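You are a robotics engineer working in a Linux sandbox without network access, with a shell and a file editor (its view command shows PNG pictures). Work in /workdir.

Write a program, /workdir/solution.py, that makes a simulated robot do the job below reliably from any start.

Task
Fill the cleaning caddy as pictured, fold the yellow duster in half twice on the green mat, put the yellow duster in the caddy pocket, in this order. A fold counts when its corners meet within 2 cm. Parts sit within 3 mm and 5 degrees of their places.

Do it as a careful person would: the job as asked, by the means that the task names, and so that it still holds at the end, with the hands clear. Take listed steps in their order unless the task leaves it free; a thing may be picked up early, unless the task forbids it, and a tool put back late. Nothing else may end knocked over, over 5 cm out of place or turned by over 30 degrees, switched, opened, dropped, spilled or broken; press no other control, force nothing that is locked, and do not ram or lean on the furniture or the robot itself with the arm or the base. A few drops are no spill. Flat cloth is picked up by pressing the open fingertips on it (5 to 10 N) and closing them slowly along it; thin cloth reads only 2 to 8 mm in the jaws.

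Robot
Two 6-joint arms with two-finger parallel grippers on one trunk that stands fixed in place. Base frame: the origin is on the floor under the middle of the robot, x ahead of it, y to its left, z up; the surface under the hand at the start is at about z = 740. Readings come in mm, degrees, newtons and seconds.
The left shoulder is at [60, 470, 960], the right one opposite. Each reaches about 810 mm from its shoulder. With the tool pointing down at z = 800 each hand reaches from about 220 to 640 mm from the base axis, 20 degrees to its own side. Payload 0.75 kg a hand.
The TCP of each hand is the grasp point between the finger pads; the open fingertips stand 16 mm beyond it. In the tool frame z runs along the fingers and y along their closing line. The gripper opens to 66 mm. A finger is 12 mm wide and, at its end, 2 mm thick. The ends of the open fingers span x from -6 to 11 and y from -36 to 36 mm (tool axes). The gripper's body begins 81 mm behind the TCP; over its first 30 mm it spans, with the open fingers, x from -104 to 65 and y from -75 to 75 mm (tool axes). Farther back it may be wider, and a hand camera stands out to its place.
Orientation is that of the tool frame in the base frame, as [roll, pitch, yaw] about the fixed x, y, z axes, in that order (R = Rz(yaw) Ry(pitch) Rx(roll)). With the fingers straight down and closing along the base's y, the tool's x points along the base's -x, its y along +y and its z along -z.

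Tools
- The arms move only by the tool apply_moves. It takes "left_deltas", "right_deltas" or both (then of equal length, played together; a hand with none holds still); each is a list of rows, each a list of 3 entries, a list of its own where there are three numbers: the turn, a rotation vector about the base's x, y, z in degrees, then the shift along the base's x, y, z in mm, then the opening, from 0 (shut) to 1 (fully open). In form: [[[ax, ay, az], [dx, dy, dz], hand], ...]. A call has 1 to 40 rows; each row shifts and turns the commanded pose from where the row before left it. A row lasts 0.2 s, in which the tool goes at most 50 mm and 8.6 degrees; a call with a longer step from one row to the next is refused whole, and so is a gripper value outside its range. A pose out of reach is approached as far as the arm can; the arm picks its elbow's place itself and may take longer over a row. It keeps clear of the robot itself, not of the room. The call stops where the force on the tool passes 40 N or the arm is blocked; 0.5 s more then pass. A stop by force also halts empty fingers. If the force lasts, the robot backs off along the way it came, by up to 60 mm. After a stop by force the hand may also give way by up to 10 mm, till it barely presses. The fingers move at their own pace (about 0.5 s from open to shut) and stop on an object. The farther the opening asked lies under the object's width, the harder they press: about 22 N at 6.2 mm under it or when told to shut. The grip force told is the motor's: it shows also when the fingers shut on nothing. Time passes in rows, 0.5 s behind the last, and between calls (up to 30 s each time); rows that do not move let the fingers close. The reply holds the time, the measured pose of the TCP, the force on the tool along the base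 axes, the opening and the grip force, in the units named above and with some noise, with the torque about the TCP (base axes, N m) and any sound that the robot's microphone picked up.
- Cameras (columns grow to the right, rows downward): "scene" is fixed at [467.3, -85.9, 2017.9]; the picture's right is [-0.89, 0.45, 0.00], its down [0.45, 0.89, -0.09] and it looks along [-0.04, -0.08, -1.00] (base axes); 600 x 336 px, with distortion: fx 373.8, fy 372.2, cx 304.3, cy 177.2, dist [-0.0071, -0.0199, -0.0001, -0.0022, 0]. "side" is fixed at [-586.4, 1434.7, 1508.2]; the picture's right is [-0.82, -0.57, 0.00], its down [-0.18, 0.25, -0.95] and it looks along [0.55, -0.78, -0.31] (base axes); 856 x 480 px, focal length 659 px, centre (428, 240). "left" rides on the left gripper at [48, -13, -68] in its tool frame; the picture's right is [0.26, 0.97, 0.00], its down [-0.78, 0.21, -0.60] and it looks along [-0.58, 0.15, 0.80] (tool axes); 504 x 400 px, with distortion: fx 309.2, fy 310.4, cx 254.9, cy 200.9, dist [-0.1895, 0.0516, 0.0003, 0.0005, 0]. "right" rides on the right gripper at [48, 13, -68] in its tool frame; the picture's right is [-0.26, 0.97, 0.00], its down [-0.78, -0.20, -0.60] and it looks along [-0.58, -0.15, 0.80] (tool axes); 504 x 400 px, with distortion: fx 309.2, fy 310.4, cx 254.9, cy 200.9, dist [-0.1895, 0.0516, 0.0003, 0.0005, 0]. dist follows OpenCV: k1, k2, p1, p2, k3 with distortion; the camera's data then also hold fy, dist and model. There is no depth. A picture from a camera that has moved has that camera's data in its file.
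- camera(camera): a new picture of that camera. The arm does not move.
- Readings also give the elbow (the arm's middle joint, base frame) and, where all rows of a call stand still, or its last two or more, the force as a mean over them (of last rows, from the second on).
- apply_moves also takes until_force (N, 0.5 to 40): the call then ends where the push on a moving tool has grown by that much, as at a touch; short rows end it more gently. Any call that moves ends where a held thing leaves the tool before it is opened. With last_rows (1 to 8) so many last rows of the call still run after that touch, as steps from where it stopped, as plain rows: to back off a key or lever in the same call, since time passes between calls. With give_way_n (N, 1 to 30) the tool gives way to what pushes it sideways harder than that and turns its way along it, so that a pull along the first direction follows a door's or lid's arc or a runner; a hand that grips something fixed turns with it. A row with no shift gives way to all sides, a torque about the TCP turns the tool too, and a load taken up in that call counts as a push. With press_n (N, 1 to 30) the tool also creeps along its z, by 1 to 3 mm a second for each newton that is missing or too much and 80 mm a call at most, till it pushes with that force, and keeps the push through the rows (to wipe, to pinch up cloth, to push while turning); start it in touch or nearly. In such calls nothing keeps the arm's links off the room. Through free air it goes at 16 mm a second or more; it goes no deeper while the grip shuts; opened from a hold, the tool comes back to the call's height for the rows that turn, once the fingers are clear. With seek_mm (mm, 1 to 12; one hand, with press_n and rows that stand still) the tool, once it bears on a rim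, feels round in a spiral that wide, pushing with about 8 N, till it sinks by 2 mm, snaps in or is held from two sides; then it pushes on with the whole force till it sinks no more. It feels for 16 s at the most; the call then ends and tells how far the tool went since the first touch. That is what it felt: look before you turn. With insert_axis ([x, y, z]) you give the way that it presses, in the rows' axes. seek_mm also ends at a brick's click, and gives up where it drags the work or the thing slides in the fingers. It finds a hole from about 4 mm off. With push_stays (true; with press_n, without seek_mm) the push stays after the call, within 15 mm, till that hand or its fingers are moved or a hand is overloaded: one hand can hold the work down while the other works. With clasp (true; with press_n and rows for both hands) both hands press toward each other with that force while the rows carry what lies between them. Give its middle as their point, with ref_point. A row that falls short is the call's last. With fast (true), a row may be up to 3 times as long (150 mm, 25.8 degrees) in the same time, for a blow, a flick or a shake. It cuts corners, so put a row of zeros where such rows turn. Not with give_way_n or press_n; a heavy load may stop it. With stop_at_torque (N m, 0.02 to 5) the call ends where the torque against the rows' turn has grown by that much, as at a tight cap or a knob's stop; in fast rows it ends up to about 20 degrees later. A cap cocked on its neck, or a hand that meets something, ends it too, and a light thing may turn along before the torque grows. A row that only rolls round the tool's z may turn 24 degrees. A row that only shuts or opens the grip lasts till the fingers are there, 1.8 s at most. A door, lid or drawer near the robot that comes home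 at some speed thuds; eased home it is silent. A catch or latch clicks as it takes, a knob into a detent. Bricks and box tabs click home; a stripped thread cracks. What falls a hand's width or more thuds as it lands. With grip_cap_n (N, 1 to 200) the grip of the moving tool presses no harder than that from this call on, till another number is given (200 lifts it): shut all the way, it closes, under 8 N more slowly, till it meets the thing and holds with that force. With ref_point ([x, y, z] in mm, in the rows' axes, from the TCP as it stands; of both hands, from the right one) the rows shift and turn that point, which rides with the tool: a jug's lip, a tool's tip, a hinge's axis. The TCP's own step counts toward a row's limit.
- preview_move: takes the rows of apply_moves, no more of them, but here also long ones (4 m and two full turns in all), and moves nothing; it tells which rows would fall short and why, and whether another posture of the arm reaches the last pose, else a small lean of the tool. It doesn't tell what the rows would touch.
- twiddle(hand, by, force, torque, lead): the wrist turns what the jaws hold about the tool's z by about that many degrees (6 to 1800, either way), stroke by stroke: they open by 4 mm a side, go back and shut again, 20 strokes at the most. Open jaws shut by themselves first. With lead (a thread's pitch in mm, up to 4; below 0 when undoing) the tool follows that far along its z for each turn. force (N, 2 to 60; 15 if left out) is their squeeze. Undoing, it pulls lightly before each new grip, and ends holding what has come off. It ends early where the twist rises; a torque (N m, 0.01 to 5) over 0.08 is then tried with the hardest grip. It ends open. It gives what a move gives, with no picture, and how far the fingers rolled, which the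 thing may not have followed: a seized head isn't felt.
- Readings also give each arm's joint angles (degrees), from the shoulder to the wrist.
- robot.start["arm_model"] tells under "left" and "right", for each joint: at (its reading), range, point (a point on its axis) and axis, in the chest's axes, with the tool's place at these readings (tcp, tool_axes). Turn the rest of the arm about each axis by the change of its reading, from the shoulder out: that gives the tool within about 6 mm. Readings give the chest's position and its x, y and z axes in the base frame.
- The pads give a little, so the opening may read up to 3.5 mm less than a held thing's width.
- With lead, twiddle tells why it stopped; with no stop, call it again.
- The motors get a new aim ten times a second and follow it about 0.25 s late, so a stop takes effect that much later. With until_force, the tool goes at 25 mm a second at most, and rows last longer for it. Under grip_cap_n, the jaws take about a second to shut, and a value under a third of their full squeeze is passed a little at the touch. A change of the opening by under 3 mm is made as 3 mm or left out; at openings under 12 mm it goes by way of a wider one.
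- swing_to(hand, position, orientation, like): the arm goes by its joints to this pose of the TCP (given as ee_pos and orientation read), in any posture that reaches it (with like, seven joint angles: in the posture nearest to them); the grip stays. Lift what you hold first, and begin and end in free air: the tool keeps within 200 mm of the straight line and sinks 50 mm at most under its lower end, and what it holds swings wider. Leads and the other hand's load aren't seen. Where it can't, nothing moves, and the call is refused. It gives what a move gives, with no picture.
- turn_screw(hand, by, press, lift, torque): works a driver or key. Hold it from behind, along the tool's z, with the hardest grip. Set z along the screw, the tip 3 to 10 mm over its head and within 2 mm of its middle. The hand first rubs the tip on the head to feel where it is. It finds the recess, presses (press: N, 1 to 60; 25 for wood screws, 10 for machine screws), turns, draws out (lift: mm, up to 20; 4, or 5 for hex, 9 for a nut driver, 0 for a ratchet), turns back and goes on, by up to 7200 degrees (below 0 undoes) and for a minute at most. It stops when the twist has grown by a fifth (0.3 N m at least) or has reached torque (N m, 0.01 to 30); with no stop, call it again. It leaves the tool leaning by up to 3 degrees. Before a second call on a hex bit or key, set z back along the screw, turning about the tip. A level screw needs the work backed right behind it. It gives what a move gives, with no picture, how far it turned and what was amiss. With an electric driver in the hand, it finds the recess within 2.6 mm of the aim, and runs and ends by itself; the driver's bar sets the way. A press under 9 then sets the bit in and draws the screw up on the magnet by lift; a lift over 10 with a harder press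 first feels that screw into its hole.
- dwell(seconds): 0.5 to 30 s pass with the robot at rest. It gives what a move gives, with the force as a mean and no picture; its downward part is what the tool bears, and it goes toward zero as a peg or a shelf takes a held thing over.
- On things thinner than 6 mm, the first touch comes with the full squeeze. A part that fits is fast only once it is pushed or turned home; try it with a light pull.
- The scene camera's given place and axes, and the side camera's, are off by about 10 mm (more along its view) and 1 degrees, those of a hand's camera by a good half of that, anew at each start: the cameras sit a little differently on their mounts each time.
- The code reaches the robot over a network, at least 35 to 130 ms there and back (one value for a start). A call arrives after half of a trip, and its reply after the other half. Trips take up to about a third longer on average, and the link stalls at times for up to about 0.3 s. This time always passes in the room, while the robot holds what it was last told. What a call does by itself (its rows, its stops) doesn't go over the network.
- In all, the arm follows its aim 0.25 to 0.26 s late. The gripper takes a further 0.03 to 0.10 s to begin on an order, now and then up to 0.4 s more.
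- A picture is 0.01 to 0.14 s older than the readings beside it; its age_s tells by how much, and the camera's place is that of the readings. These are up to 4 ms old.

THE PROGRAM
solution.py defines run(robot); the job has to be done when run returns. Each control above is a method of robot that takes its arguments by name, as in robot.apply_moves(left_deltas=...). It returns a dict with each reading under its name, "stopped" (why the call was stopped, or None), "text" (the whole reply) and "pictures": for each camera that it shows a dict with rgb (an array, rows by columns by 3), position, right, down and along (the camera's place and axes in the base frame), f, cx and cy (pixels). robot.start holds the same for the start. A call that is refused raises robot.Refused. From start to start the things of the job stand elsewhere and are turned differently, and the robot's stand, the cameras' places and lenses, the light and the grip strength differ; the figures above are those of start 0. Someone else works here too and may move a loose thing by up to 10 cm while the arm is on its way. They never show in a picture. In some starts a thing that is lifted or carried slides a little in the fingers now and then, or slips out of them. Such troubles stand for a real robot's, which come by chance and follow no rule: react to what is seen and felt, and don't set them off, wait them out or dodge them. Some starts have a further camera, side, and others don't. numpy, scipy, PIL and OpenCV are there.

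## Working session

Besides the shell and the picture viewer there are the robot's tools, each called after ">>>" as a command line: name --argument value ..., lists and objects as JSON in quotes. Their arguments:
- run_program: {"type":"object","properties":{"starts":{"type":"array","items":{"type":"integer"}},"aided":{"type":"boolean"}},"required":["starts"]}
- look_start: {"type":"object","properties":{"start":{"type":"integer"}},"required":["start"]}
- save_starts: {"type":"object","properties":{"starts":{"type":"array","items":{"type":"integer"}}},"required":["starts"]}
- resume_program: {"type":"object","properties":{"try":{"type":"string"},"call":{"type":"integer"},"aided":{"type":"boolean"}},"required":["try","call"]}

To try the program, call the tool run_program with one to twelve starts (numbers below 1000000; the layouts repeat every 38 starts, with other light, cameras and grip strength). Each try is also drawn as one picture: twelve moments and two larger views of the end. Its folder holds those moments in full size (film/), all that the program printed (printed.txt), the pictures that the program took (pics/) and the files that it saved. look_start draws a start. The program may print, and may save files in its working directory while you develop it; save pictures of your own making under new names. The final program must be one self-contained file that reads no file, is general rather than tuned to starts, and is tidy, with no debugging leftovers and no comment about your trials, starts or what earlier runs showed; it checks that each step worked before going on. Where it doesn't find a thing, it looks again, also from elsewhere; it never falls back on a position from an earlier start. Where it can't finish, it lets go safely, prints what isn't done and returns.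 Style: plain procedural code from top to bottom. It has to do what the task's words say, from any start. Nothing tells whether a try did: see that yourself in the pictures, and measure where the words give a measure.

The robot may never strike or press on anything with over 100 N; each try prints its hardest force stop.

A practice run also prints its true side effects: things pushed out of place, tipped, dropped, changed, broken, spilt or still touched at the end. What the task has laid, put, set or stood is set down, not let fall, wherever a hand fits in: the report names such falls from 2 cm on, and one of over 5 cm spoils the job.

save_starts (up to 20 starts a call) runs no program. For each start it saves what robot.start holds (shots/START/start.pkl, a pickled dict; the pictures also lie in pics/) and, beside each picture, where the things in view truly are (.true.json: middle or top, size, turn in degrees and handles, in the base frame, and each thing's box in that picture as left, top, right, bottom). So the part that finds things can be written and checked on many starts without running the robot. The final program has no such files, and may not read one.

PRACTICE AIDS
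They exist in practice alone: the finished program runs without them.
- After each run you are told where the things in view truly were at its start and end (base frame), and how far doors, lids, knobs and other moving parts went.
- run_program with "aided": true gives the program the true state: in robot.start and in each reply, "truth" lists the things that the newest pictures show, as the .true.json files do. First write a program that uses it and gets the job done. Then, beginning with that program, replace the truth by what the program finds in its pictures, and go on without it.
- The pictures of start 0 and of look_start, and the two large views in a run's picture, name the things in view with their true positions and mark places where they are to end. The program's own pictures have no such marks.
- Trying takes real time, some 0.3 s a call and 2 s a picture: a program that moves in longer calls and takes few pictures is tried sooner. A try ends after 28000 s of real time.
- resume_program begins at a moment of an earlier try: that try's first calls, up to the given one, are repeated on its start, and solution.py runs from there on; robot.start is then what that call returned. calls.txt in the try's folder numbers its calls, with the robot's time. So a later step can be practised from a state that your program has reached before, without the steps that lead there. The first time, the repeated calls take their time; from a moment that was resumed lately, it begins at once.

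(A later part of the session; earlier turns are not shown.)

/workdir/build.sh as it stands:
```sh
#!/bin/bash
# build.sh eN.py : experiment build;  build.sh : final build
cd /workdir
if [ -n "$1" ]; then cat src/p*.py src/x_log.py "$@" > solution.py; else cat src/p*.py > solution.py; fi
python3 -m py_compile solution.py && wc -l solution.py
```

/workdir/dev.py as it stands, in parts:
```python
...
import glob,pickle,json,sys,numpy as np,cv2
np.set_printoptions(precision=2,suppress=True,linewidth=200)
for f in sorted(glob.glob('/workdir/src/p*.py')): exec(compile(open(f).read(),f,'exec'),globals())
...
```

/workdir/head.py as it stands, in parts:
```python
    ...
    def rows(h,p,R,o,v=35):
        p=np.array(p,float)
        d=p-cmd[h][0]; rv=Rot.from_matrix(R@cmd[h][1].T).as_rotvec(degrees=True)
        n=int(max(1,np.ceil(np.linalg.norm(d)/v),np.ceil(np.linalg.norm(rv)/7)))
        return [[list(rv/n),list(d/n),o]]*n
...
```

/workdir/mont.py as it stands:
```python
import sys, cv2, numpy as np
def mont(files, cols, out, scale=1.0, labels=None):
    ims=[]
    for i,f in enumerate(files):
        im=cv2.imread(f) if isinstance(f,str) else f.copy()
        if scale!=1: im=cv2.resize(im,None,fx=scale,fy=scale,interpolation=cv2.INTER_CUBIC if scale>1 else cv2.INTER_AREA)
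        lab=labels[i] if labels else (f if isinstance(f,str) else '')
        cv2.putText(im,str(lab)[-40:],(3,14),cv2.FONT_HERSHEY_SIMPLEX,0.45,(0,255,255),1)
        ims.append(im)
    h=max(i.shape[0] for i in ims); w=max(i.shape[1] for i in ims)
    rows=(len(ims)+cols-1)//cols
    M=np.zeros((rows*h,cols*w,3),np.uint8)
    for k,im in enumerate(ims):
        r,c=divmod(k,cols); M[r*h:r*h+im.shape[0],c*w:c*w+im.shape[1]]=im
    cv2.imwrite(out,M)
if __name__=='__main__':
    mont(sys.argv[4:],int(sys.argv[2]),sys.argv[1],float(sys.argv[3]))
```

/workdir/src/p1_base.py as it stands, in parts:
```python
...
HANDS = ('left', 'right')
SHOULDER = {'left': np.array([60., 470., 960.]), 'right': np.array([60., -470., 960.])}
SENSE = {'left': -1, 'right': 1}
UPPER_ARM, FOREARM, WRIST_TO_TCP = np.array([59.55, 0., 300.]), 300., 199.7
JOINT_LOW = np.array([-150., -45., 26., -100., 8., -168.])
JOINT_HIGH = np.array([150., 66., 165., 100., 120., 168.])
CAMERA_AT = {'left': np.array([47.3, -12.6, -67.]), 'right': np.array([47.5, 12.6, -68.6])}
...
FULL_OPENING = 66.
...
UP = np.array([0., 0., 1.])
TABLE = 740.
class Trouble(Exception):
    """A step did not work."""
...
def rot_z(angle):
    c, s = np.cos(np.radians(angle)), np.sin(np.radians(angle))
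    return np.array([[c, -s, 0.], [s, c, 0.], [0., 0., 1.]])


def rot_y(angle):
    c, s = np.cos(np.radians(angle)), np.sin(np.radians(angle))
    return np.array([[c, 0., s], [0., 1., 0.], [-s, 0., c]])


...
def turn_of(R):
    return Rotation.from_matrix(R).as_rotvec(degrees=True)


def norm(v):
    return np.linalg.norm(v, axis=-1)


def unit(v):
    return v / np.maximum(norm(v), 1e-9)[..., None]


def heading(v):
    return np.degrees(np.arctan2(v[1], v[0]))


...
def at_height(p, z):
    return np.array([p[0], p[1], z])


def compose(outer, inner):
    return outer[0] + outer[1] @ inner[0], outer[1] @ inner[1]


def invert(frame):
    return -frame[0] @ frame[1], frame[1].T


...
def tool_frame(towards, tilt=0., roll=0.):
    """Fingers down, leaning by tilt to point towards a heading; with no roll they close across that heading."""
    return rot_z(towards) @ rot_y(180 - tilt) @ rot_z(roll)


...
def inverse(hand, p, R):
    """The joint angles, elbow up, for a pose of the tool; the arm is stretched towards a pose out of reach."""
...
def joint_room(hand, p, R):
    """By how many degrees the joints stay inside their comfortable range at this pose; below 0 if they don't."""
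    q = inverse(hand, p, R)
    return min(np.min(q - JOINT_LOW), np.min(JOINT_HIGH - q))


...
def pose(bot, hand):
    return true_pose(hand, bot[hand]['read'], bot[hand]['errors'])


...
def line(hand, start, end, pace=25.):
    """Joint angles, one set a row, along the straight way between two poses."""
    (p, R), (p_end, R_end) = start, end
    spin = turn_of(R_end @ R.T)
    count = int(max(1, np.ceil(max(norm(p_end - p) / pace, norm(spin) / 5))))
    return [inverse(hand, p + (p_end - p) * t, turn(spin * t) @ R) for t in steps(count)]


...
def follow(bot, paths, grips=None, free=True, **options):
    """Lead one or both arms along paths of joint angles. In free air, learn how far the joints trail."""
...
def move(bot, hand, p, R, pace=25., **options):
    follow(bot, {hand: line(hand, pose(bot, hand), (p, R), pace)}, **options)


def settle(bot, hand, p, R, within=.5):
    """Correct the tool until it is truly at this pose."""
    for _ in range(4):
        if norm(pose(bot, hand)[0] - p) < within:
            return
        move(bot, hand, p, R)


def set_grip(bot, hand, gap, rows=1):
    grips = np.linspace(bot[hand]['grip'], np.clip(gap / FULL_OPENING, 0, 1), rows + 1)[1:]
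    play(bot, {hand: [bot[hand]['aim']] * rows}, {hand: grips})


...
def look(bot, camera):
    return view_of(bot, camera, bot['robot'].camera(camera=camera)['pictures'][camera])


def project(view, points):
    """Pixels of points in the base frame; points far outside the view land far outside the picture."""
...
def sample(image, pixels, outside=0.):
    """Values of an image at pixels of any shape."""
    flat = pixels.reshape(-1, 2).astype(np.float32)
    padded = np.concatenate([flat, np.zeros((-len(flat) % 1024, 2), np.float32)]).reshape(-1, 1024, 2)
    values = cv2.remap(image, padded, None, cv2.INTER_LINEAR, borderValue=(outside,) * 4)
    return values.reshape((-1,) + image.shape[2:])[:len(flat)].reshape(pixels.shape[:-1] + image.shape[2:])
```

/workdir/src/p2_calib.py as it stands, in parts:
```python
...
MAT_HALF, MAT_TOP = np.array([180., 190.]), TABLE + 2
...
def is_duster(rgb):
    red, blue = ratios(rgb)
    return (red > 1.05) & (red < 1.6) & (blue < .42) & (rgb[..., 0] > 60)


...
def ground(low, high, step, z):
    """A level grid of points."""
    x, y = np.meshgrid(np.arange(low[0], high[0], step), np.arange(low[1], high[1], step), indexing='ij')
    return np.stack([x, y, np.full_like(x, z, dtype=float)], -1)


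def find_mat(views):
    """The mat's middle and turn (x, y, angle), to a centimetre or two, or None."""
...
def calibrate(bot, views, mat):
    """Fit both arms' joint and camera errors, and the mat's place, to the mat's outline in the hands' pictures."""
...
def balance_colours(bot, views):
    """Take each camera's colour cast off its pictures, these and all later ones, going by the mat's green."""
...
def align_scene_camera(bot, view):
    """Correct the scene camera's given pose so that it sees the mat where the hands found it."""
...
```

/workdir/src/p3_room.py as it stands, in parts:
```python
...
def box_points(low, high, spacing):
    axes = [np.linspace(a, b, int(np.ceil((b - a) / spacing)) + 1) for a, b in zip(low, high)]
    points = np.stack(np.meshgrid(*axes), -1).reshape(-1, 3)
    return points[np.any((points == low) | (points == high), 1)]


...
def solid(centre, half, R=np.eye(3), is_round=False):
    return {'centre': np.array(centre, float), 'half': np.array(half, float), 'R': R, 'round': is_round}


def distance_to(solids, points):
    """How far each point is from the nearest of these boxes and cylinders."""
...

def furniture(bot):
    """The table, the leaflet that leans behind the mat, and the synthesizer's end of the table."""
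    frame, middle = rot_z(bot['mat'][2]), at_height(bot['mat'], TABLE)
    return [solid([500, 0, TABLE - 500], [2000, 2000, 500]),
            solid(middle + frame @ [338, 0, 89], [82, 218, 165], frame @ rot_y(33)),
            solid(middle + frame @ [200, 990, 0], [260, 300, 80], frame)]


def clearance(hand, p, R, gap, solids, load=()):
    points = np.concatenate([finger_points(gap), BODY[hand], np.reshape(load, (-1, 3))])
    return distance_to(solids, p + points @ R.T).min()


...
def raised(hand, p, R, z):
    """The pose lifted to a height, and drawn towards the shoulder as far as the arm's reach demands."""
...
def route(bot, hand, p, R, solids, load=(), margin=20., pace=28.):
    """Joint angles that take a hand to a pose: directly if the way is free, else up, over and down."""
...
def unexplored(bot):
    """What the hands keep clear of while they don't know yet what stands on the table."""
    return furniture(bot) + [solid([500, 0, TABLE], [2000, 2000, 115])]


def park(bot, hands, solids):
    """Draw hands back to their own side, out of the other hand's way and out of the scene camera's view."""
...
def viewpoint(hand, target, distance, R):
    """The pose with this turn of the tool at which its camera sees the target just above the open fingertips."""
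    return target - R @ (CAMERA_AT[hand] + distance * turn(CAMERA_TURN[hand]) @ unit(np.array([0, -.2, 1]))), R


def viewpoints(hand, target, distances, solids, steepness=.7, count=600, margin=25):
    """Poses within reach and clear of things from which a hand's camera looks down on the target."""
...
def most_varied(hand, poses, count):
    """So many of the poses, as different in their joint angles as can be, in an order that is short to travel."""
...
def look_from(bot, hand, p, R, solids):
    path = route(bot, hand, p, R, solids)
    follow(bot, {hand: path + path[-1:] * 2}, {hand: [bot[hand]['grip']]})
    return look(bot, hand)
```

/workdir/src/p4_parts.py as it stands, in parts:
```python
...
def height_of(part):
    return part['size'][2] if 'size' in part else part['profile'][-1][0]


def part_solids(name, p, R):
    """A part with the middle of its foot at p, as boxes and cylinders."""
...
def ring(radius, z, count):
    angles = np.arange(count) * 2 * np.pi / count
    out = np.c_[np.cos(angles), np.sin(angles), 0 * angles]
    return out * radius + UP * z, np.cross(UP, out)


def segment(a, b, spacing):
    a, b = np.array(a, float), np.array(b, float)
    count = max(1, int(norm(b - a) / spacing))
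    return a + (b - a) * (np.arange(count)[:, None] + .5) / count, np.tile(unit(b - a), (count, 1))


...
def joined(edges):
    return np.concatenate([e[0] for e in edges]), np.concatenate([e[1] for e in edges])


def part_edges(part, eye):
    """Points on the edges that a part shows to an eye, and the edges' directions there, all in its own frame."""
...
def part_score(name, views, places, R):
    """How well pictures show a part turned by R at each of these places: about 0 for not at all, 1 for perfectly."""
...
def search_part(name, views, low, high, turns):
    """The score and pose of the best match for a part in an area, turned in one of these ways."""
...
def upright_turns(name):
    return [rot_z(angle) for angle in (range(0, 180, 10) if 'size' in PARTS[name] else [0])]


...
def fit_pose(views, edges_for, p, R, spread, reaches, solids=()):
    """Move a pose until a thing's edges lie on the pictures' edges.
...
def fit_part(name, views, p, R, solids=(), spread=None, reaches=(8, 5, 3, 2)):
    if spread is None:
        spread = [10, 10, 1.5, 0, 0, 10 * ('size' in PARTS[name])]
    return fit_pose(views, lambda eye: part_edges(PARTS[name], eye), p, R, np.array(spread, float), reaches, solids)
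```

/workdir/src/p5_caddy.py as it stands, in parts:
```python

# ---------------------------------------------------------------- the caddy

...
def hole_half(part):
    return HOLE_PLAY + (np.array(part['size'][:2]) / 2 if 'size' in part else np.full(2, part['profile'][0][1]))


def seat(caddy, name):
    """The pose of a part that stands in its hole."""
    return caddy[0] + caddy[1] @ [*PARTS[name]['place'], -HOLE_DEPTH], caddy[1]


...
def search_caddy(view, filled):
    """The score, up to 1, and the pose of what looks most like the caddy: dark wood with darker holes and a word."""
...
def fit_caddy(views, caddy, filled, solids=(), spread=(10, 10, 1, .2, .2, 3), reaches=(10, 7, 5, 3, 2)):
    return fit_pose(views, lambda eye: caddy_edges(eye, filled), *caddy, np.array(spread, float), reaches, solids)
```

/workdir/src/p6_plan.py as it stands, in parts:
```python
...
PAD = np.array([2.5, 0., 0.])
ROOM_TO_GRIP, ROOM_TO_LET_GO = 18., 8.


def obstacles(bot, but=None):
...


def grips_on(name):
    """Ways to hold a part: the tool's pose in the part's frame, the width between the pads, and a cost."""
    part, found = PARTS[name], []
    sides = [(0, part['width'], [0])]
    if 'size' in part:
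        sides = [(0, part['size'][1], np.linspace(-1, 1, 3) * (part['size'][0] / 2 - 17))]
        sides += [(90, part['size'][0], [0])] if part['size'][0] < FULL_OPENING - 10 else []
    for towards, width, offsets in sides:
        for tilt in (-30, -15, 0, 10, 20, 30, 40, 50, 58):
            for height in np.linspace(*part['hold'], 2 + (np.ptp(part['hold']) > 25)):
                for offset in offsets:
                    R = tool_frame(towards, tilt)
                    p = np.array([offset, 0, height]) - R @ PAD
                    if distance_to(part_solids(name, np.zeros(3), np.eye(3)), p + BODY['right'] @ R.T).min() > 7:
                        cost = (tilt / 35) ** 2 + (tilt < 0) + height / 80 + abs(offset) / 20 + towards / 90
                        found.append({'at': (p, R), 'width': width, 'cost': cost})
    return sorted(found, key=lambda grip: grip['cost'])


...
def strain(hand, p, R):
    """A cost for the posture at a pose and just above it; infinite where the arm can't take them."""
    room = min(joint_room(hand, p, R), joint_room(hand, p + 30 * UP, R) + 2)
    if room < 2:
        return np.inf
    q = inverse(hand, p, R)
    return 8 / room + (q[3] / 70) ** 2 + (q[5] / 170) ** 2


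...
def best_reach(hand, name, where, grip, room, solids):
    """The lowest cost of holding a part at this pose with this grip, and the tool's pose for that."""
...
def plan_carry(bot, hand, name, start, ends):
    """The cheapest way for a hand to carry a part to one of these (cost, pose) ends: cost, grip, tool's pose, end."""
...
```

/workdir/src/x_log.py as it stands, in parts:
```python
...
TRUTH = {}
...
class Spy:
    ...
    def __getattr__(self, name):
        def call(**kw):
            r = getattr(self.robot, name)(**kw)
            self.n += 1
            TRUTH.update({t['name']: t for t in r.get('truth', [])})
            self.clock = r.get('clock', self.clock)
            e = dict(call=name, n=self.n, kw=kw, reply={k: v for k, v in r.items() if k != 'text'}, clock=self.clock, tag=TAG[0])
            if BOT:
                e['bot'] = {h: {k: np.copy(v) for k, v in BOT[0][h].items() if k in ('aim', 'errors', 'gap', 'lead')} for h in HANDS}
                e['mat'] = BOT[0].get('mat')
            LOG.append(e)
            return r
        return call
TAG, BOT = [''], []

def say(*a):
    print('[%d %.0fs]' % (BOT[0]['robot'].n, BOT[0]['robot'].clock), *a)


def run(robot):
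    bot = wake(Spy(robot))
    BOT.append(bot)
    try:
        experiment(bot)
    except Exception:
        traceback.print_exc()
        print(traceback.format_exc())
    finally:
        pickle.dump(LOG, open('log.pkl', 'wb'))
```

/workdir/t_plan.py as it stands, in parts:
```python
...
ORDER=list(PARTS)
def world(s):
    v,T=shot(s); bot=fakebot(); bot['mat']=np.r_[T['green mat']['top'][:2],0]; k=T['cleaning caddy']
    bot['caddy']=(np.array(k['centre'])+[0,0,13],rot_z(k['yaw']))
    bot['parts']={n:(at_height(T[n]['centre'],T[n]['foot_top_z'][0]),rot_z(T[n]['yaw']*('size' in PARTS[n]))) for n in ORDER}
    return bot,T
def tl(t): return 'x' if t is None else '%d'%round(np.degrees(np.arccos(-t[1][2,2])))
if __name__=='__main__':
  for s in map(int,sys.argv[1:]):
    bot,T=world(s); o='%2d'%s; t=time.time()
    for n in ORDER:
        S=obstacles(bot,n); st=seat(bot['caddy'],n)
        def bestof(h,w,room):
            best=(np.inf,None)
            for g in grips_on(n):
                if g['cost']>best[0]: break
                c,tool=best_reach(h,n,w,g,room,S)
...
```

View /workdir/v/a.png

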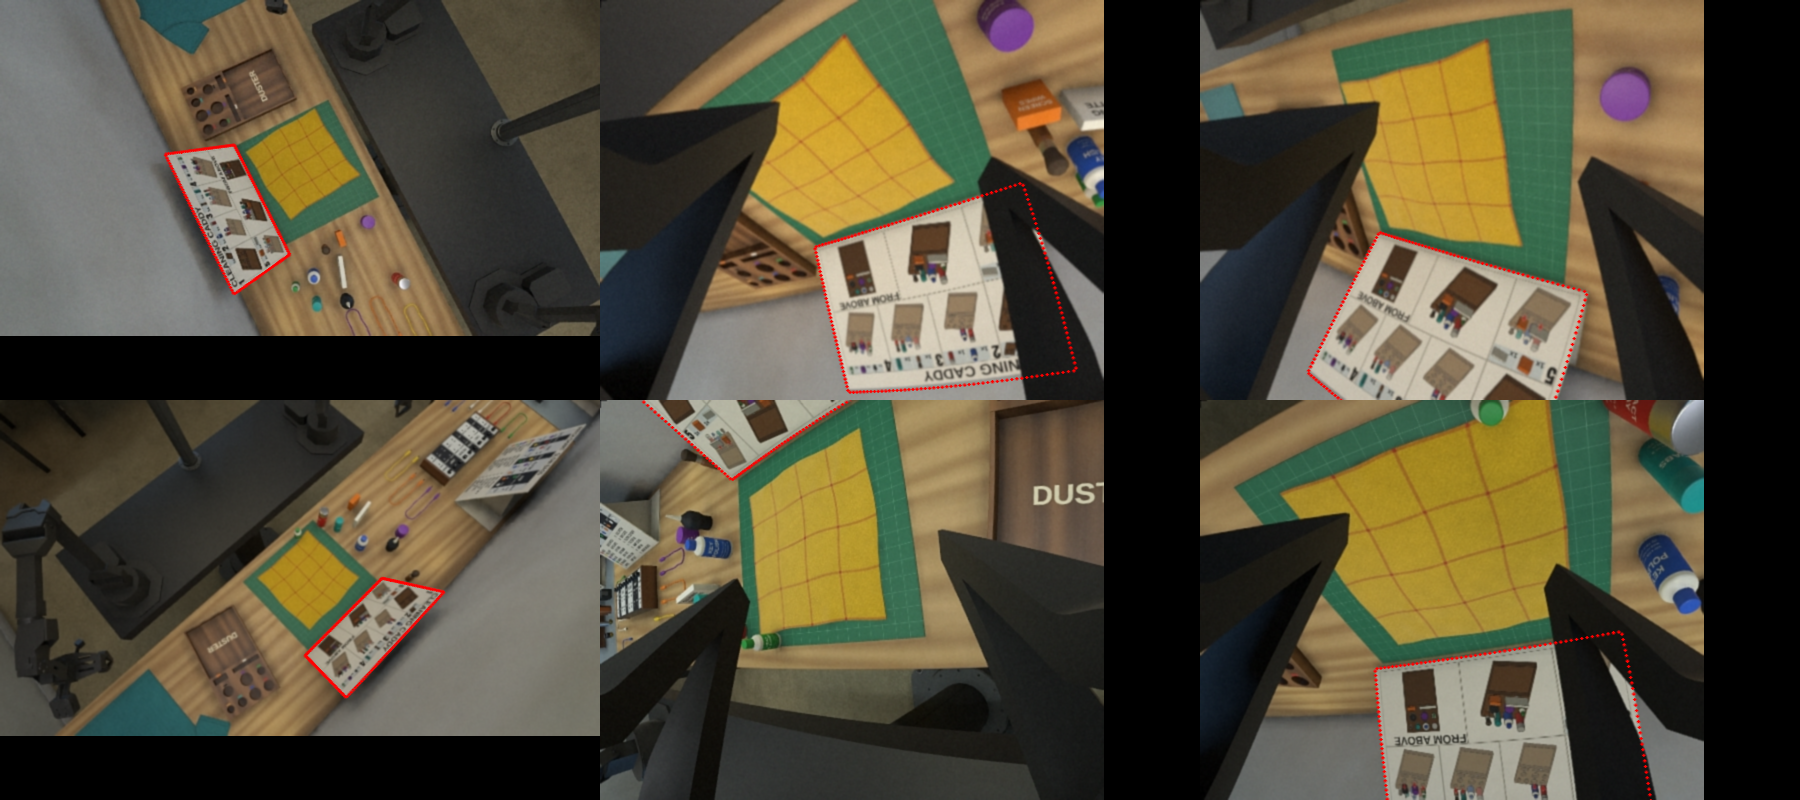

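```bash
cd /workdir; python3 - <<'E'
s=open('src/p1_base.py').read()
s=s.replace("JOINT_LOW = np.array([-150., -45., 26., -100., 8., -168.])\nJOINT_HIGH = np.array([150., 66., 165., 100., 120., 168.])",
"JOINT_LOW = np.array([-150., -45., 26., -100., 6., -168.])\nJOINT_HIGH = np.array([150., 70., 165., 100., 120., 168.])")
open('src/p1_base.py','w').write(s)
s=open('src/p3_room.py').read()
a=s.index('def furniture'); b=s.index('def clearance')
s=s[:a]+'''def furniture(bot):
    """The table, the leaflet that leans behind the mat, and the synthesizer's end of the table."""
    foot, frame = bot['leaflet']
    return [solid([500, 0, TABLE - 500], [2000, 2000, 500]),
            solid(foot + frame @ [146, 0, 96], [84, 212, 153], frame @ rot_y(30)),
            solid(foot + frame @ [20, 1000, 0], [260, 290, 80], frame)]


'''+s[b:]
open('src/p3_room.py','w').write(s)
s=open('src/p5_caddy.py').read()
s=s.replace("# ---------------------------------------------------------------- the caddy","# ---------------------------------------------------------------- the caddy and its leaflet")
s+='''

def behind_mat(mat):
    """Roughly the pose of the middle of the leaflet's foot."""
    return at_height(mat, TABLE) + rot_z(mat[2]) @ [187, 0, 0], rot_z(mat[2])


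def fit_leaflet(views, leaflet):
    corners = [(0, -210, 7), (0, 210, 7), (149, 210, 265), (149, -210, 265)]
    edges = joined([segment(corners[i - 1], corners[i], 8) for i in range(4)])
    return fit_pose(views, lambda eye: edges, *leaflet, np.array([6, 15, 0, 0, 0, 1.5]), (18, 12, 8, 4, 2))[:2]
'''
open('src/p5_caddy.py','w').write(s)
s=open('src/p6_plan.py').read()
s=s.replace("""                for offset in offsets:
""","""                for offset in list(offsets) + [-6] * (tilt > 45):
""")
s=s.replace("""        return np.inf
    q = inverse""","""        return np.inf
    q = inverse""")
s+='''

def find_ground(bot, view):
    """Points between the arms, each with its height and the radius of the even surface around it."""
    grid = ground(bot['mat'][:2] - [215, 400], bot['mat'][:2] + [180, 400], 4., MAT_TOP)
    rgb, radius = sample(view['rgb'], project(view, grid)), np.zeros(grid.shape[:2])
    on_mat = np.max(np.abs((grid - at_height(bot['mat'], 0)) @ rot_z(bot['mat'][2]))[..., :2] - MAT_HALF, -1) < 0
    cloth = cv2.morphologyEx(np.uint8(is_duster(rgb)), cv2.MORPH_CLOSE, np.ones((7, 7))) > 0
    for z, even in ((TABLE, ~on_mat & ~cloth), (MAT_TOP, on_mat & ~cloth), (CLOTH_TOP, cloth)):
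        grid[even, 2] = z
        radius += 4 * cv2.distanceTransform(np.pad(np.uint8(even), 1), cv2.DIST_L2, 5)[1:-1, 1:-1]
    bot['ground'] = grid[::3, ::3].reshape(-1, 3), radius[::3, ::3].ravel()


def meeting_places(bot, name):
    """Free poses for a part within both arms' reach, each with the cost of taking it on from there to its hole."""
    part, (points, radius) = PARTS[name], bot['ground']
    size = norm(hole_half(part)) if 'size' in part else hole_half(part)[0]
    free = distance_to(obstacles(bot, name)[1:], points + 20 * UP) - size
    far = np.max([norm((points - SHOULDER[hand])[:, :2]) for hand in HANDS], 0)
    rank = np.where((radius > size + 6) & (free > 35), np.maximum(far, 570) - np.minimum(free, 90), np.inf)
    rank += CLOTH_COST * 50 * (points[:, 2] > MAT_TOP)
    ends = []
    while len(ends) < 8 and np.isfinite(rank.min()):
        p = points[rank.argmin()]
        rank[norm(points - p) < 45] = np.inf
        for angle in (0, 45, 90, 135) if 'size' in part else [0]:
            cost = plan_carry(bot, 'right', name, (p, rot_z(angle)), [(0, seat(bot['caddy'], name))])[0]
            ends.append((cost + CLOTH_COST * (p[2] > MAT_TOP), (p, rot_z(angle))))
    return sorted(ends, key=lambda end: end[0])
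'''
s=s.replace("ROOM_TO_GRIP, ROOM_TO_LET_GO = 18., 8.","ROOM_TO_GRIP, ROOM_TO_LET_GO = 18., 8.\nCLOTH_TOP, CLOTH_COST = MAT_TOP + 2, 1.5")
open('src/p6_plan.py','w').write(s)
s=open('t_plan.py').read()
s=s.replace("    return bot,T\n","""    align_scene_camera(bot,v); bot['leaflet']=fit_leaflet([v],behind_mat(bot['mat'])); find_ground(bot,v)
    return bot,T
""")
s=s[:s.index("if __name__")]+'''if __name__=='__main__':
  for s in map(int,sys.argv[1:]):
    bot,T=world(s); o='%2d'%s; t=time.time()
    for n in ORDER:
        st=seat(bot['caddy'],n); d=plan_carry(bot,'right',n,bot['parts'][n],[(0,st)]); c=plan_carry(bot,'left',n,bot['parts'][n],meeting_places(bot,n))
        o+=' |%s'%n.split()[1][:3]+(' R%s'%tl(d[2]) if d[0]<c[0]+1 else ' x' if c[1] is None else ' %s%s %.0f'%(tl(c[2]),'TMC'[int(c[3][0][2]-740)//2],c[0]))
        bot['parts'][n]=st
    print(o,'%.0fs'%(time.time()-t),flush=True)
'''
open('t_plan.py','w').write(s)
E
export OMP_NUM_THREADS=1; (python3 t_plan.py $(seq 0 18) > v/o1 &  python3 t_plan.py $(seq 19 37) > v/o2; wait); cat v/o1 v/o2
```

```text
Still running in the background as job /tmp/bash_jobs.1000/259fe1396d4f (pid 2841).
```

```bash
cd /workdir; cat v/o1 v/o2
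```

```text
 0 |pol 10T 3 |spr 0T 3 |bru R30 |tub 10T 3 |gre R10 |cle 20M 4 |blo 0T 3 |wip R20 |cas 0T 3 51s
 1 |pol 10M 3 |spr 10M 3 |bru 0M 3 |tub 40M 6 |gre R30 |cle 10M 4 |blo 20M 4 |wip 0T 5 |cas 0T 4 54s
 2 |pol 20M 4 |spr 58M 9 |bru 10M 3 |tub 40M 5 |gre 20C 5 |cle 20M 4 |blo 20M 4 |wip 0C 7 |cas 10C 6 51s
 3 |pol 0M 2 |spr 10M 3 |bru 20M 4 |tub 20M 3 |gre 0T 5 |cle 0M 3 |blo 20M 3 |wip 0T 5 |cas 10C 5 47s
 4 |pol 20M 4 |spr 10M 4 |bru 0M 3 |tub 10M 5 |gre 0M 3 |cle 0M 3 |blo 10M 3 |wip 10M 4 |cas 30M 6 46s
 5 |pol 20M 3 |spr 10M 3 |bru 10M 3 |tub 10M 3 |gre 10M 4 |cle 10M 4 |blo 0M 4 |wip 0M 5 |cas 0M 5 48s
 6 |pol 40M 6 |spr 20M 4 |bru 20M 4 |tub 20M 5 |gre 0C 5 |cle 20M 5 |blo 20M 4 |wip 10C 5 |cas 0C 5 49s
 7 |pol 0M 3 |spr 10M 3 |bru 20M 4 |tub 0M 3 |gre 0M 3 |cle 10M 3 |blo 0M 3 |wip 10M 4 |cas 0M 5 40s
 8 |pol 20M 5 |spr 0M 3 |bru 10M 3 |tub 0M 3 |gre 20M 4 |cle 20M 4 |blo 10M 3 |wip 30M 5 |cas 0C 5 45s
 9 |pol 10C 4 |spr R40 |bru 30C 6 |tub 30C 6 |gre 0C 5 |cle 10M 5 |blo 10C 4 |wip R20 |cas 10C 5 50s
10 |pol 10M 3 |spr 0M 3 |bru 40M 6 |tub 0M 3 |gre 20M 3 |cle 0M 3 |blo 10M 3 |wip 0C 5 |cas 10C 5 43s
11 |pol 20M 3 |spr 20M 3 |bru 10M 3 |tub 20M 3 |gre 0C 5 |cle 10M 3 |blo 30M 4 |wip 0C 5 |cas 0C 5 43s
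19 |pol 0M 3 |spr R30 |bru 10M 4 |tub 0T 5 |gre 10T 4 |cle 20M 4 |blo R30 |wip 0T 4 |cas 0T 4 48s
20 |pol 0M 3 |spr 10M 4 |bru 0M 3 |tub 30M 5 |gre 0M 3 |cle 0M 3 |blo 0M 3 |wip 0M 4 |cas 0T 5 50s
21 |pol 0M 3 |spr 0M 3 |bru 10M 3 |tub R30 |gre 0M 3 |cle 10M 3 |blo 20M 3 |wip 58M 12 |cas 0T 5 47s
22 |pol 20M 4 |spr 20M 4 |bru 30M 4 |tub 20M 4 |gre 0C 5 |cle 20M 4 |blo 30M 4 |wip 30M 5 |cas 0C 5 47s
23 |pol 0M 2 |spr 0M 3 |bru 40M 5 |tub 0M 3 |gre 10M 3 |cle 10M 3 |blo 10M 3 |wip 0M 4 |cas 0C 4 46s
24 |pol 20M 4 |spr 30M 5 |bru 0M 3 |tub 0M 5 |gre 0M 3 |cle 10M 3 |blo 0M 3 |wip 0M 4 |cas 10C 5 43s
25 |pol 0M 4 |spr 0M 4 |bru 30M 4 |tub 20M 4 |gre 30M 5 |cle 30M 5 |blo 10C 4 |wip 0C 5 |cas 0C 5 45s
26 |pol 30M 3 |spr 0M 3 |bru 10M 3 |tub 0M 3 |gre 0T 5 |cle 20M 4 |blo 0M 3 |wip 10T 6 |cas 0C 5 44s
27 |pol 10M 3 |spr 40M 6 |bru 10M 4 |tub 10M 3 |gre 0C 5 |cle R20 |blo 20M 5 |wip 10M 6 |cas 0T 5 51s
28 |pol 0C 4 |spr 20M 4 |bru 0M 3 |tub 0M 3 |gre 30C 6 |cle 10M 3 |blo 0C 5 |wip 10C 6 |cas 10C 5 49s
29 |pol 10M 3 |spr 10M 4 |bru 20M 4 |tub 50M 9 |gre 0M 3 |cle 0M 3 |blo 20M 3 |wip 0M 4 |cas 0T 5 44s
30 |pol 10M 3 |spr 10M 3 |bru 10M 3 |tub 0M 3 |gre 10C 5 |cle 0M 3 |blo 0M 3 |wip R40 |cas 10C 5 50s
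```

```bash
cd /workdir; cat > src/p7_handle.py <<'E'


# ---------------------------------------------------------------- looking at parts and handling them

def middle_of(name, where):
    return where[0] + where[1][:, 2] * height_of(PARTS[name]) / 2


def load_points(name, held):
    """Points on a held part, in the tool frame."""
    part = PARTS[name]
    if 'size' in part:
        points = box_points([-.5, -.5, 0], [.5, .5, 1], .25) * part['size']
    else:
        points = np.concatenate([ring(r, z, 8)[0] for z, r, _ in part['profile']])
    return held[0] + points @ held[1].T


def travel(bot, hand, goal, solids, load=(), gap=None, rest=0):
    """Take a hand to a pose by a free way, set its opening on the way, and let it rest for some rows."""
    path = route(bot, hand, *goal, solids, load)
    follow(bot, {hand: path + path[-1:] * rest}, None if gap is None else {hand: [min(gap / FULL_OPENING, 1)]})


def above(hand, tool, gap, solids, load=()):
    """The nearest pose over this one at which the hand is well clear of everything."""
    for rise in range(30, 200, 15):
        higher = raised(hand, *tool, tool[0][2] + rise)
        if clearance(hand, *higher, gap, solids, load) > 22:
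            break
    return higher


def withdraw(bot, hand, solids, load=()):
    """Lift a hand, gently and straight up at first."""
    here = pose(bot, hand)
    first, last = (here[0] + 24 * UP, here[1]), above(hand, here, bot[hand]['gap'], solids, load)
    follow(bot, {hand: line(hand, here, first, 6) + line(hand, first, last, 16) + [inverse(hand, *last)] * 2})


def inspect(bot, hand, target, R, distance, solids, blockers=()):
    """A picture of a target, with the tool turned about like R, from a pose that is safe and has it in sight."""
    options = sorted((abs(lean) / 15 + abs(swing) / 25 + 6 * (farther - 1), lean, swing, farther)
                     for lean in range(-48, 49, 12) for swing in range(-60, 61, 20) for farther in (1, 1.2, 1.45, 1.8))
    best = (-np.inf, None)
    for _, lean, swing, farther in options:
        p, turned = viewpoint(hand, target, distance * farther, rot_z(swing) @ R @ rot_y(lean))
        eye = p + turned @ CAMERA_AT[hand]
        if joint_room(hand, p, turned) > 3 and unit(eye - target)[2] > .55:
            sight = np.linspace(target - 15 * UP, eye, 20)[2:]
            free = min(clearance(hand, p, turned, FULL_OPENING, solids), distance_to(blockers, sight).min() + 5)
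            best = max(best, (free, (p, turned)), key=lambda option: option[0])
            if free > 20:
                break
    if best[1] is None:
        raise Trouble('no place to look from')
    travel(bot, hand, best[1], solids, gap=FULL_OPENING, rest=2)
    return look(bot, hand)


def other_parts(bot, name):
    return [s for other, where in bot['parts'].items() if other != name for s in part_solids(other, *where)]


def ground_height(bot, p):
    points = bot['ground'][0]
    nearest = points[np.argmin(norm((points - p)[:, :2]))]
    return nearest[2] if norm((nearest - p)[:2]) < 15 else TABLE


def pin_down(bot, name, views, where):
    """A standing part's exact pose near a rough one, or None if the pictures don't show it there."""
    p, R = at_height(where[0], ground_height(bot, where[0])), where[1]
    spread = [8, 8, .4, 0, 0, 10 * ('size' in PARTS[name])]
    p, R, in_sight, share = fit_part(name, views, p, R, other_parts(bot, name), spread, (12, 8, 5, 3, 2))
    score = part_score(name, views, p[None], R)[0]
    say('   pin', name, p, 'n %d share %.2f score %.2f' % (in_sight, share, score), truth_off(bot, name, p))  # DEV
    return (p, R) if in_sight > 20 and share > .5 and score > .15 else None


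def seek_part(bot, name, views, low, high):
    """Search pictures for a part in an area, and note its pose if it is there."""
    score, p, R = search_part(name, views, low, high, upright_turns(name))
    where = pin_down(bot, name, views, (p, R)) if score > .15 else None
    if where:
        bot['parts'][name] = where
    return where is not None


def survey(bot, names):
    """Look over the left part of the table, from more and more places, until these parts are found."""
    solids, views = unexplored(bot), []
    low, high = bot['mat'][:2] + [-260, -200], bot['mat'][:2] + [400, 660]
    for name in names:
        bot['parts'].pop(name, None)
    rounds = (((-80, 330), (120, 330), (120, 400), (-80, 430)), ((200, 280), (0, 250), (-100, 150), (50, 520)))
    for spots in rounds:
        for spot in spots:
            target = at_height(bot['mat'][:2] + spot, TABLE + 40)
            views.append(inspect(bot, 'left', target, tool_frame(heading(target - SHOULDER['left']), 0), 330, solids))
        for name in names:
            if name not in bot['parts']:
                seek_part(bot, name, views, low, high)
        if all(name in bot['parts'] for name in names):
            return


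def in_tool_frame(view):
    return {**view, 'p': view['mount'][0], 'R': view['mount'][1]}


def check_hold(bot, hand, name, held, view):
    """How a part now sits in the hand: it can slide between the pads, and swing about their closing line."""
    if bot[hand]['gap'] < bot[hand]['width'] - 9:
        raise Trouble(f'the {name} is not in the hand')
    part, centre = PARTS[name], invert(held)[0]

    def edges_for(eye):
        points, along = part_edges(part, eye + centre)
        return points - centre, along

    p, R, in_sight, share = fit_pose([in_tool_frame(view)], edges_for, np.zeros(3), held[1],
                                     np.array([2, .3, 2, .4, 3, .4]), (14, 9, 5, 3, 2))
    say('   held', name, 'gap %.1f' % bot[hand]['gap'], p, turn_of(R @ held[1].T), 'n %d share %.2f' % (in_sight, share))  # DEV
    return p - R @ centre, R


def pick_up(bot, hand, name, ends):
    """Take a part to carry it to one of these ends; gives its pose in the hand and the end that was chosen."""
    _, grip, tool, end = plan_carry(bot, hand, name, bot['parts'][name], ends)
    if grip is None:
        raise Trouble(f'there is no way to take the {name}')
    TAG[0] = 'pick ' + name  # DEV
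    view = inspect(bot, hand, middle_of(name, bot['parts'][name]), tool[1], 175, obstacles(bot), other_parts(bot, name))
    where = pin_down(bot, name, [view], bot['parts'][name])
    if where is None:
        raise Trouble(f'the {name} is not where it was')
    bot['parts'][name] = where
    tool = best_reach(hand, name, where, grip, ROOM_TO_GRIP, obstacles(bot, name))[1]
    if tool is None:
        raise Trouble(f'the {name} is out of reach')
    gap = min(grip['width'] + ROOM_TO_GRIP, FULL_OPENING)
    travel(bot, hand, above(hand, tool, gap, obstacles(bot)), obstacles(bot), gap=gap)
    near = (tool[0] + 24 * UP, tool[1])
    follow(bot, {hand: line(hand, pose(bot, hand), near, 16) + line(hand, near, tool, 8)})
    settle(bot, hand, *tool, 1.)
    say('   grip', hand, name, 'tilt %.0f' % np.degrees(np.arccos(-tool[1][2, 2])), grip['at'][0], 'off', pose(bot, hand)[0] - tool[0], bot['stopped'])  # DEV
    set_grip(bot, hand, grip['width'] - 2, 3)
    set_grip(bot, hand, 0, 2)
    held = compose(invert(pose(bot, hand)), bot['parts'].pop(name))
    bot[hand]['width'] = grip['width']
    held = centred(name, held)
    withdraw(bot, hand, obstacles(bot), load_points(name, held))
    return held, end


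def centred(name, held):
    """A part's pose once the pads have pushed it into the middle and squared it up with themselves."""
    p, R = held
    axis = unit(R[:, 2] * [1, 0, 1])
    across = np.array([0., 1., 0.])
    square = np.c_[np.cross(across, axis), across, axis]
    turns = [square @ rot_z(angle) for angle in (0, 90, 180, 270)]
    R_new = max(turns, key=lambda t: np.trace(t.T @ R)) if 'size' in PARTS[name] else square
    height = -p @ R[:, 2]
    return (p + R[:, 2] * height) * [1, 0, 1] - axis * height, R_new


def tool_for(hand, name, held, where, solids):
    """The tool's best pose for having a held part at a pose."""
    tool = best_reach(hand, name, where, {'at': invert(held), 'width': PARTS[name]['width']}, ROOM_TO_LET_GO, solids)[1]
    if tool is None:
        raise Trouble(f'the {name} cannot be put there as it is held')
    return tool


def aligned(name, held, where, R):
    """The tool's pose, turned as nearly like R as can be, for having a held part at a pose."""
    M = where[1].T @ R @ held[1]
    angle = np.degrees(np.arctan2(M[1, 0] - M[0, 1], M[0, 0] + M[1, 1]))
    spin = rot_z(180 * np.round(angle / 180) if 'size' in PARTS[name] else angle)
    return compose((where[0], where[1] @ spin), invert(held))


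def hover(bot, hand, name, held, where, height):
    """Carry a part to a little above a pose and take a picture there."""
    solids, load = obstacles(bot), load_points(name, held)
    tool = tool_for(hand, name, held, where, solids)
    over = above(hand, tool, bot[hand]['gap'], solids, load)
    low = (tool[0] + height * UP, tool[1])
    path = route(bot, hand, *over, solids, load) + line(hand, over, low, 12)
    follow(bot, {hand: path + path[-1:] * 2})
    return look(bot, hand)


def let_go(bot, hand, name, where, room):
    bot['parts'][name] = where
    bot[hand]['grip'] = (bot[hand]['gap'] - 3) / FULL_OPENING
    set_grip(bot, hand, bot[hand]['gap'] + 1 + room, 3)
    withdraw(bot, hand, obstacles(bot))


def set_down(bot, hand, name, held, where):
    TAG[0] = 'set ' + name  # DEV
    held = check_hold(bot, hand, name, held, hover(bot, hand, name, held, where, 25))
    p, R = aligned(name, held, where, pose(bot, hand)[1])
    follow(bot, {hand: line(hand, pose(bot, hand), (p + 6 * UP, R), 8) + line(hand, (p + 6 * UP, R), (p - 2 * UP, R), 2)}, free=False)
    say('   set', name, where[0], 'off', pose(bot, hand)[0] - p, bot[hand]['force'], bot['stopped'])  # DEV
    let_go(bot, hand, name, where, ROOM_TO_GRIP)


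def insert(bot, name, held):
    hand = 'right'
    TAG[0] = 'insert ' + name  # DEV
    view = hover(bot, hand, name, held, seat(bot['caddy'], name), HOLE_DEPTH + 12)
    for attempt in range(4):
        held = check_hold(bot, hand, name, held, view)
        blockers = other_parts(bot, name) + part_solids(name, *compose(pose(bot, hand), held))
        p, R, in_sight, share = fit_caddy([view], bot['caddy'], bot['filled'], blockers, (2, 2, .7, .1, .1, .5), (6, 4, 3, 2))
        say('   caddy', seat((p, R), name)[0] - seat(bot['caddy'], name)[0], 'n %d share %.2f' % (in_sight, share))  # DEV
        where = seat((p, R), name)
        p, R = aligned(name, held, where, pose(bot, hand)[1])
        rim = p + (HOLE_DEPTH + 3) * UP
        move(bot, hand, rim, R, 4)
        say('   rim off', pose(bot, hand)[0] - rim, turn_of(pose(bot, hand)[1] @ R.T))  # DEV
        settle(bot, hand, rim, R, .35)
        say('   settled', pose(bot, hand)[0] - rim)  # DEV
        look(bot, hand)  # DEV
        move(bot, hand, p + (HOLE_DEPTH - 7) * UP, R, 2, free=False)
        short = pose(bot, hand)[0][2] - p[2] - HOLE_DEPTH + 7
        say('   in?', pose(bot, hand)[0] - p, bot[hand]['force'], bot['stopped'])  # DEV
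        if short < 3.5:
            move(bot, hand, p - 1.5 * UP, R, 4, free=False)
            say('   down', pose(bot, hand)[0] - p, bot[hand]['force'], bot['stopped'])  # DEV
            break
        move(bot, hand, p + (HOLE_DEPTH + 12) * UP, R, 5)
        view = look(bot, hand)
    let_go(bot, hand, name, seat(bot['caddy'], name), ROOM_TO_LET_GO)
    bot['filled'].append(name)
    look(bot, hand)  # DEV


def stow(bot, name):
    """Bring a part to its hole: with the right hand alone, or by way of a place that both hands reach."""
    home = [(0, seat(bot['caddy'], name))]
    if plan_carry(bot, 'right', name, bot['parts'][name], home)[0] > 5:
        held, place = pick_up(bot, 'left', name, meeting_places(bot, name))
        set_down(bot, 'left', name, held, place)
    park(bot, ['left'], obstacles(bot))
    insert(bot, name, pick_up(bot, 'right', name, home)[0])


def get_bearings(bot):
    """Calibrate the arms and the cameras, and find the mat, the leaflet, the caddy and the parts."""
    bot.update(leaflet=behind_mat(np.array([400., 0, 0])), parts={}, filled=[])
    park(bot, HANDS, unexplored(bot))
    TAG[0] = 'scene'  # DEV
    scene = look(bot, 'scene')
    bot['mat'] = find_mat([scene])
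    bot['leaflet'], views = behind_mat(bot['mat']), []
    TAG[0] = 'mat'  # DEV
    for hand in HANDS:
        target = at_height(bot['mat'], MAT_TOP) + [-30, -SENSE[hand] * 50, 0]
        for p, R in most_varied(hand, viewpoints(hand, target, (300, 460), unexplored(bot), .75), 10):
            views.append(look_from(bot, hand, p, R, unexplored(bot)))
        park(bot, [hand], unexplored(bot))
    balance_colours(bot, views + [scene])
    misfit = calibrate(bot, views, bot['mat'])
    align_scene_camera(bot, scene)
    find_ground(bot, scene)
    bot['leaflet'] = fit_leaflet(views + [scene], fit_leaflet([scene], behind_mat(bot['mat'])))
    score, caddy = search_caddy(scene, [])
    say('cal %.2f' % np.median(misfit), bot['mat'], 'leaflet', bot['leaflet'][0], 'caddy %.2f' % score)  # DEV
    target = caddy[0] + caddy[1] @ [0, 95, 0]
    TAG[0] = 'caddy'  # DEV
    views = [inspect(bot, 'right', target, tool_frame(heading(target - SHOULDER['right']), 10, roll), 250, unexplored(bot))
             for roll in (-50, 50)]
    *bot['caddy'], in_sight, share = fit_caddy(views, fit_caddy([scene], caddy, [], reaches=(3, 2))[:2], [])
    say('caddy', bot['caddy'][0], in_sight, share, truth_off(bot, 'cleaning caddy', bot['caddy'][0]))  # DEV
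    TAG[0] = 'survey'  # DEV
    survey(bot, list(PARTS))
E
cat >> src/x_log.py <<'E'


def truth_off(bot, name, p):
    if name not in TRUTH or 'green mat' not in TRUTH:
        return ''
    c = at_height(bot['mat'], 0) + rot_z(bot['mat'][2]) @ (np.array(TRUTH[name]['centre'], float) - at_height(TRUTH['green mat']['top'], 0))
    return 'TRUTH %s tilt %s' % (np.round((p - c)[:2], 1), TRUTH[name].get('tilt'))
E
python3 - <<'E'
s=open('/workdir/src/x_log.py').read()
s=s.replace("""def say(*a):
    print('[%d %.0fs]' % (BOT[0]['robot'].n, BOT[0]['robot'].clock), *a)
""","""def say(*a):
    with open('say.txt', 'a') as f:
        print('[%d %.0fs]' % (BOT[0]['robot'].n, BOT[0]['robot'].clock), *a, file=f)
""")
s=s.replace("""                e['mat'] = BOT[0].get('mat')
""","""                e['mat'] = BOT[0].get('mat')
                e['state'] = pickle.dumps({k: v for k, v in BOT[0].items() if k not in ('robot', 'ground')})
""")
s=s.replace("""        traceback.print_exc()
        print(traceback.format_exc())
    finally:
""","""        say(traceback.format_exc())
        print(traceback.format_exc()[-400:])
    finally:
        pickle.dump({k: v for k, v in bot.items() if k != 'robot'}, open('bot.pkl', 'wb'))
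""")
s=s.replace("np.set_printoptions(precision=2","np.set_printoptions(precision=1")
open('/workdir/src/x_log.py','w').write(s)
E
cat > e2.py <<'E'
def experiment(bot):
    import os
    say(os.getcwd(), os.path.exists('/workdir/dev.py'), os.cpu_count())
    get_bearings(bot)
    for name in PARTS:
        say('==', name)
        try:
            stow(bot, name)
        except Trouble as t:
            say('TROUBLE', t); print('TROUBLE', t)
            break
E
./build.sh e2.py; cat v/o1 v/o2 | grep -n ' x'; wc -l v/o1 v/o2
```

```text
1381 solution.py
  13 v/o1
  14 v/o2
  27 total
```

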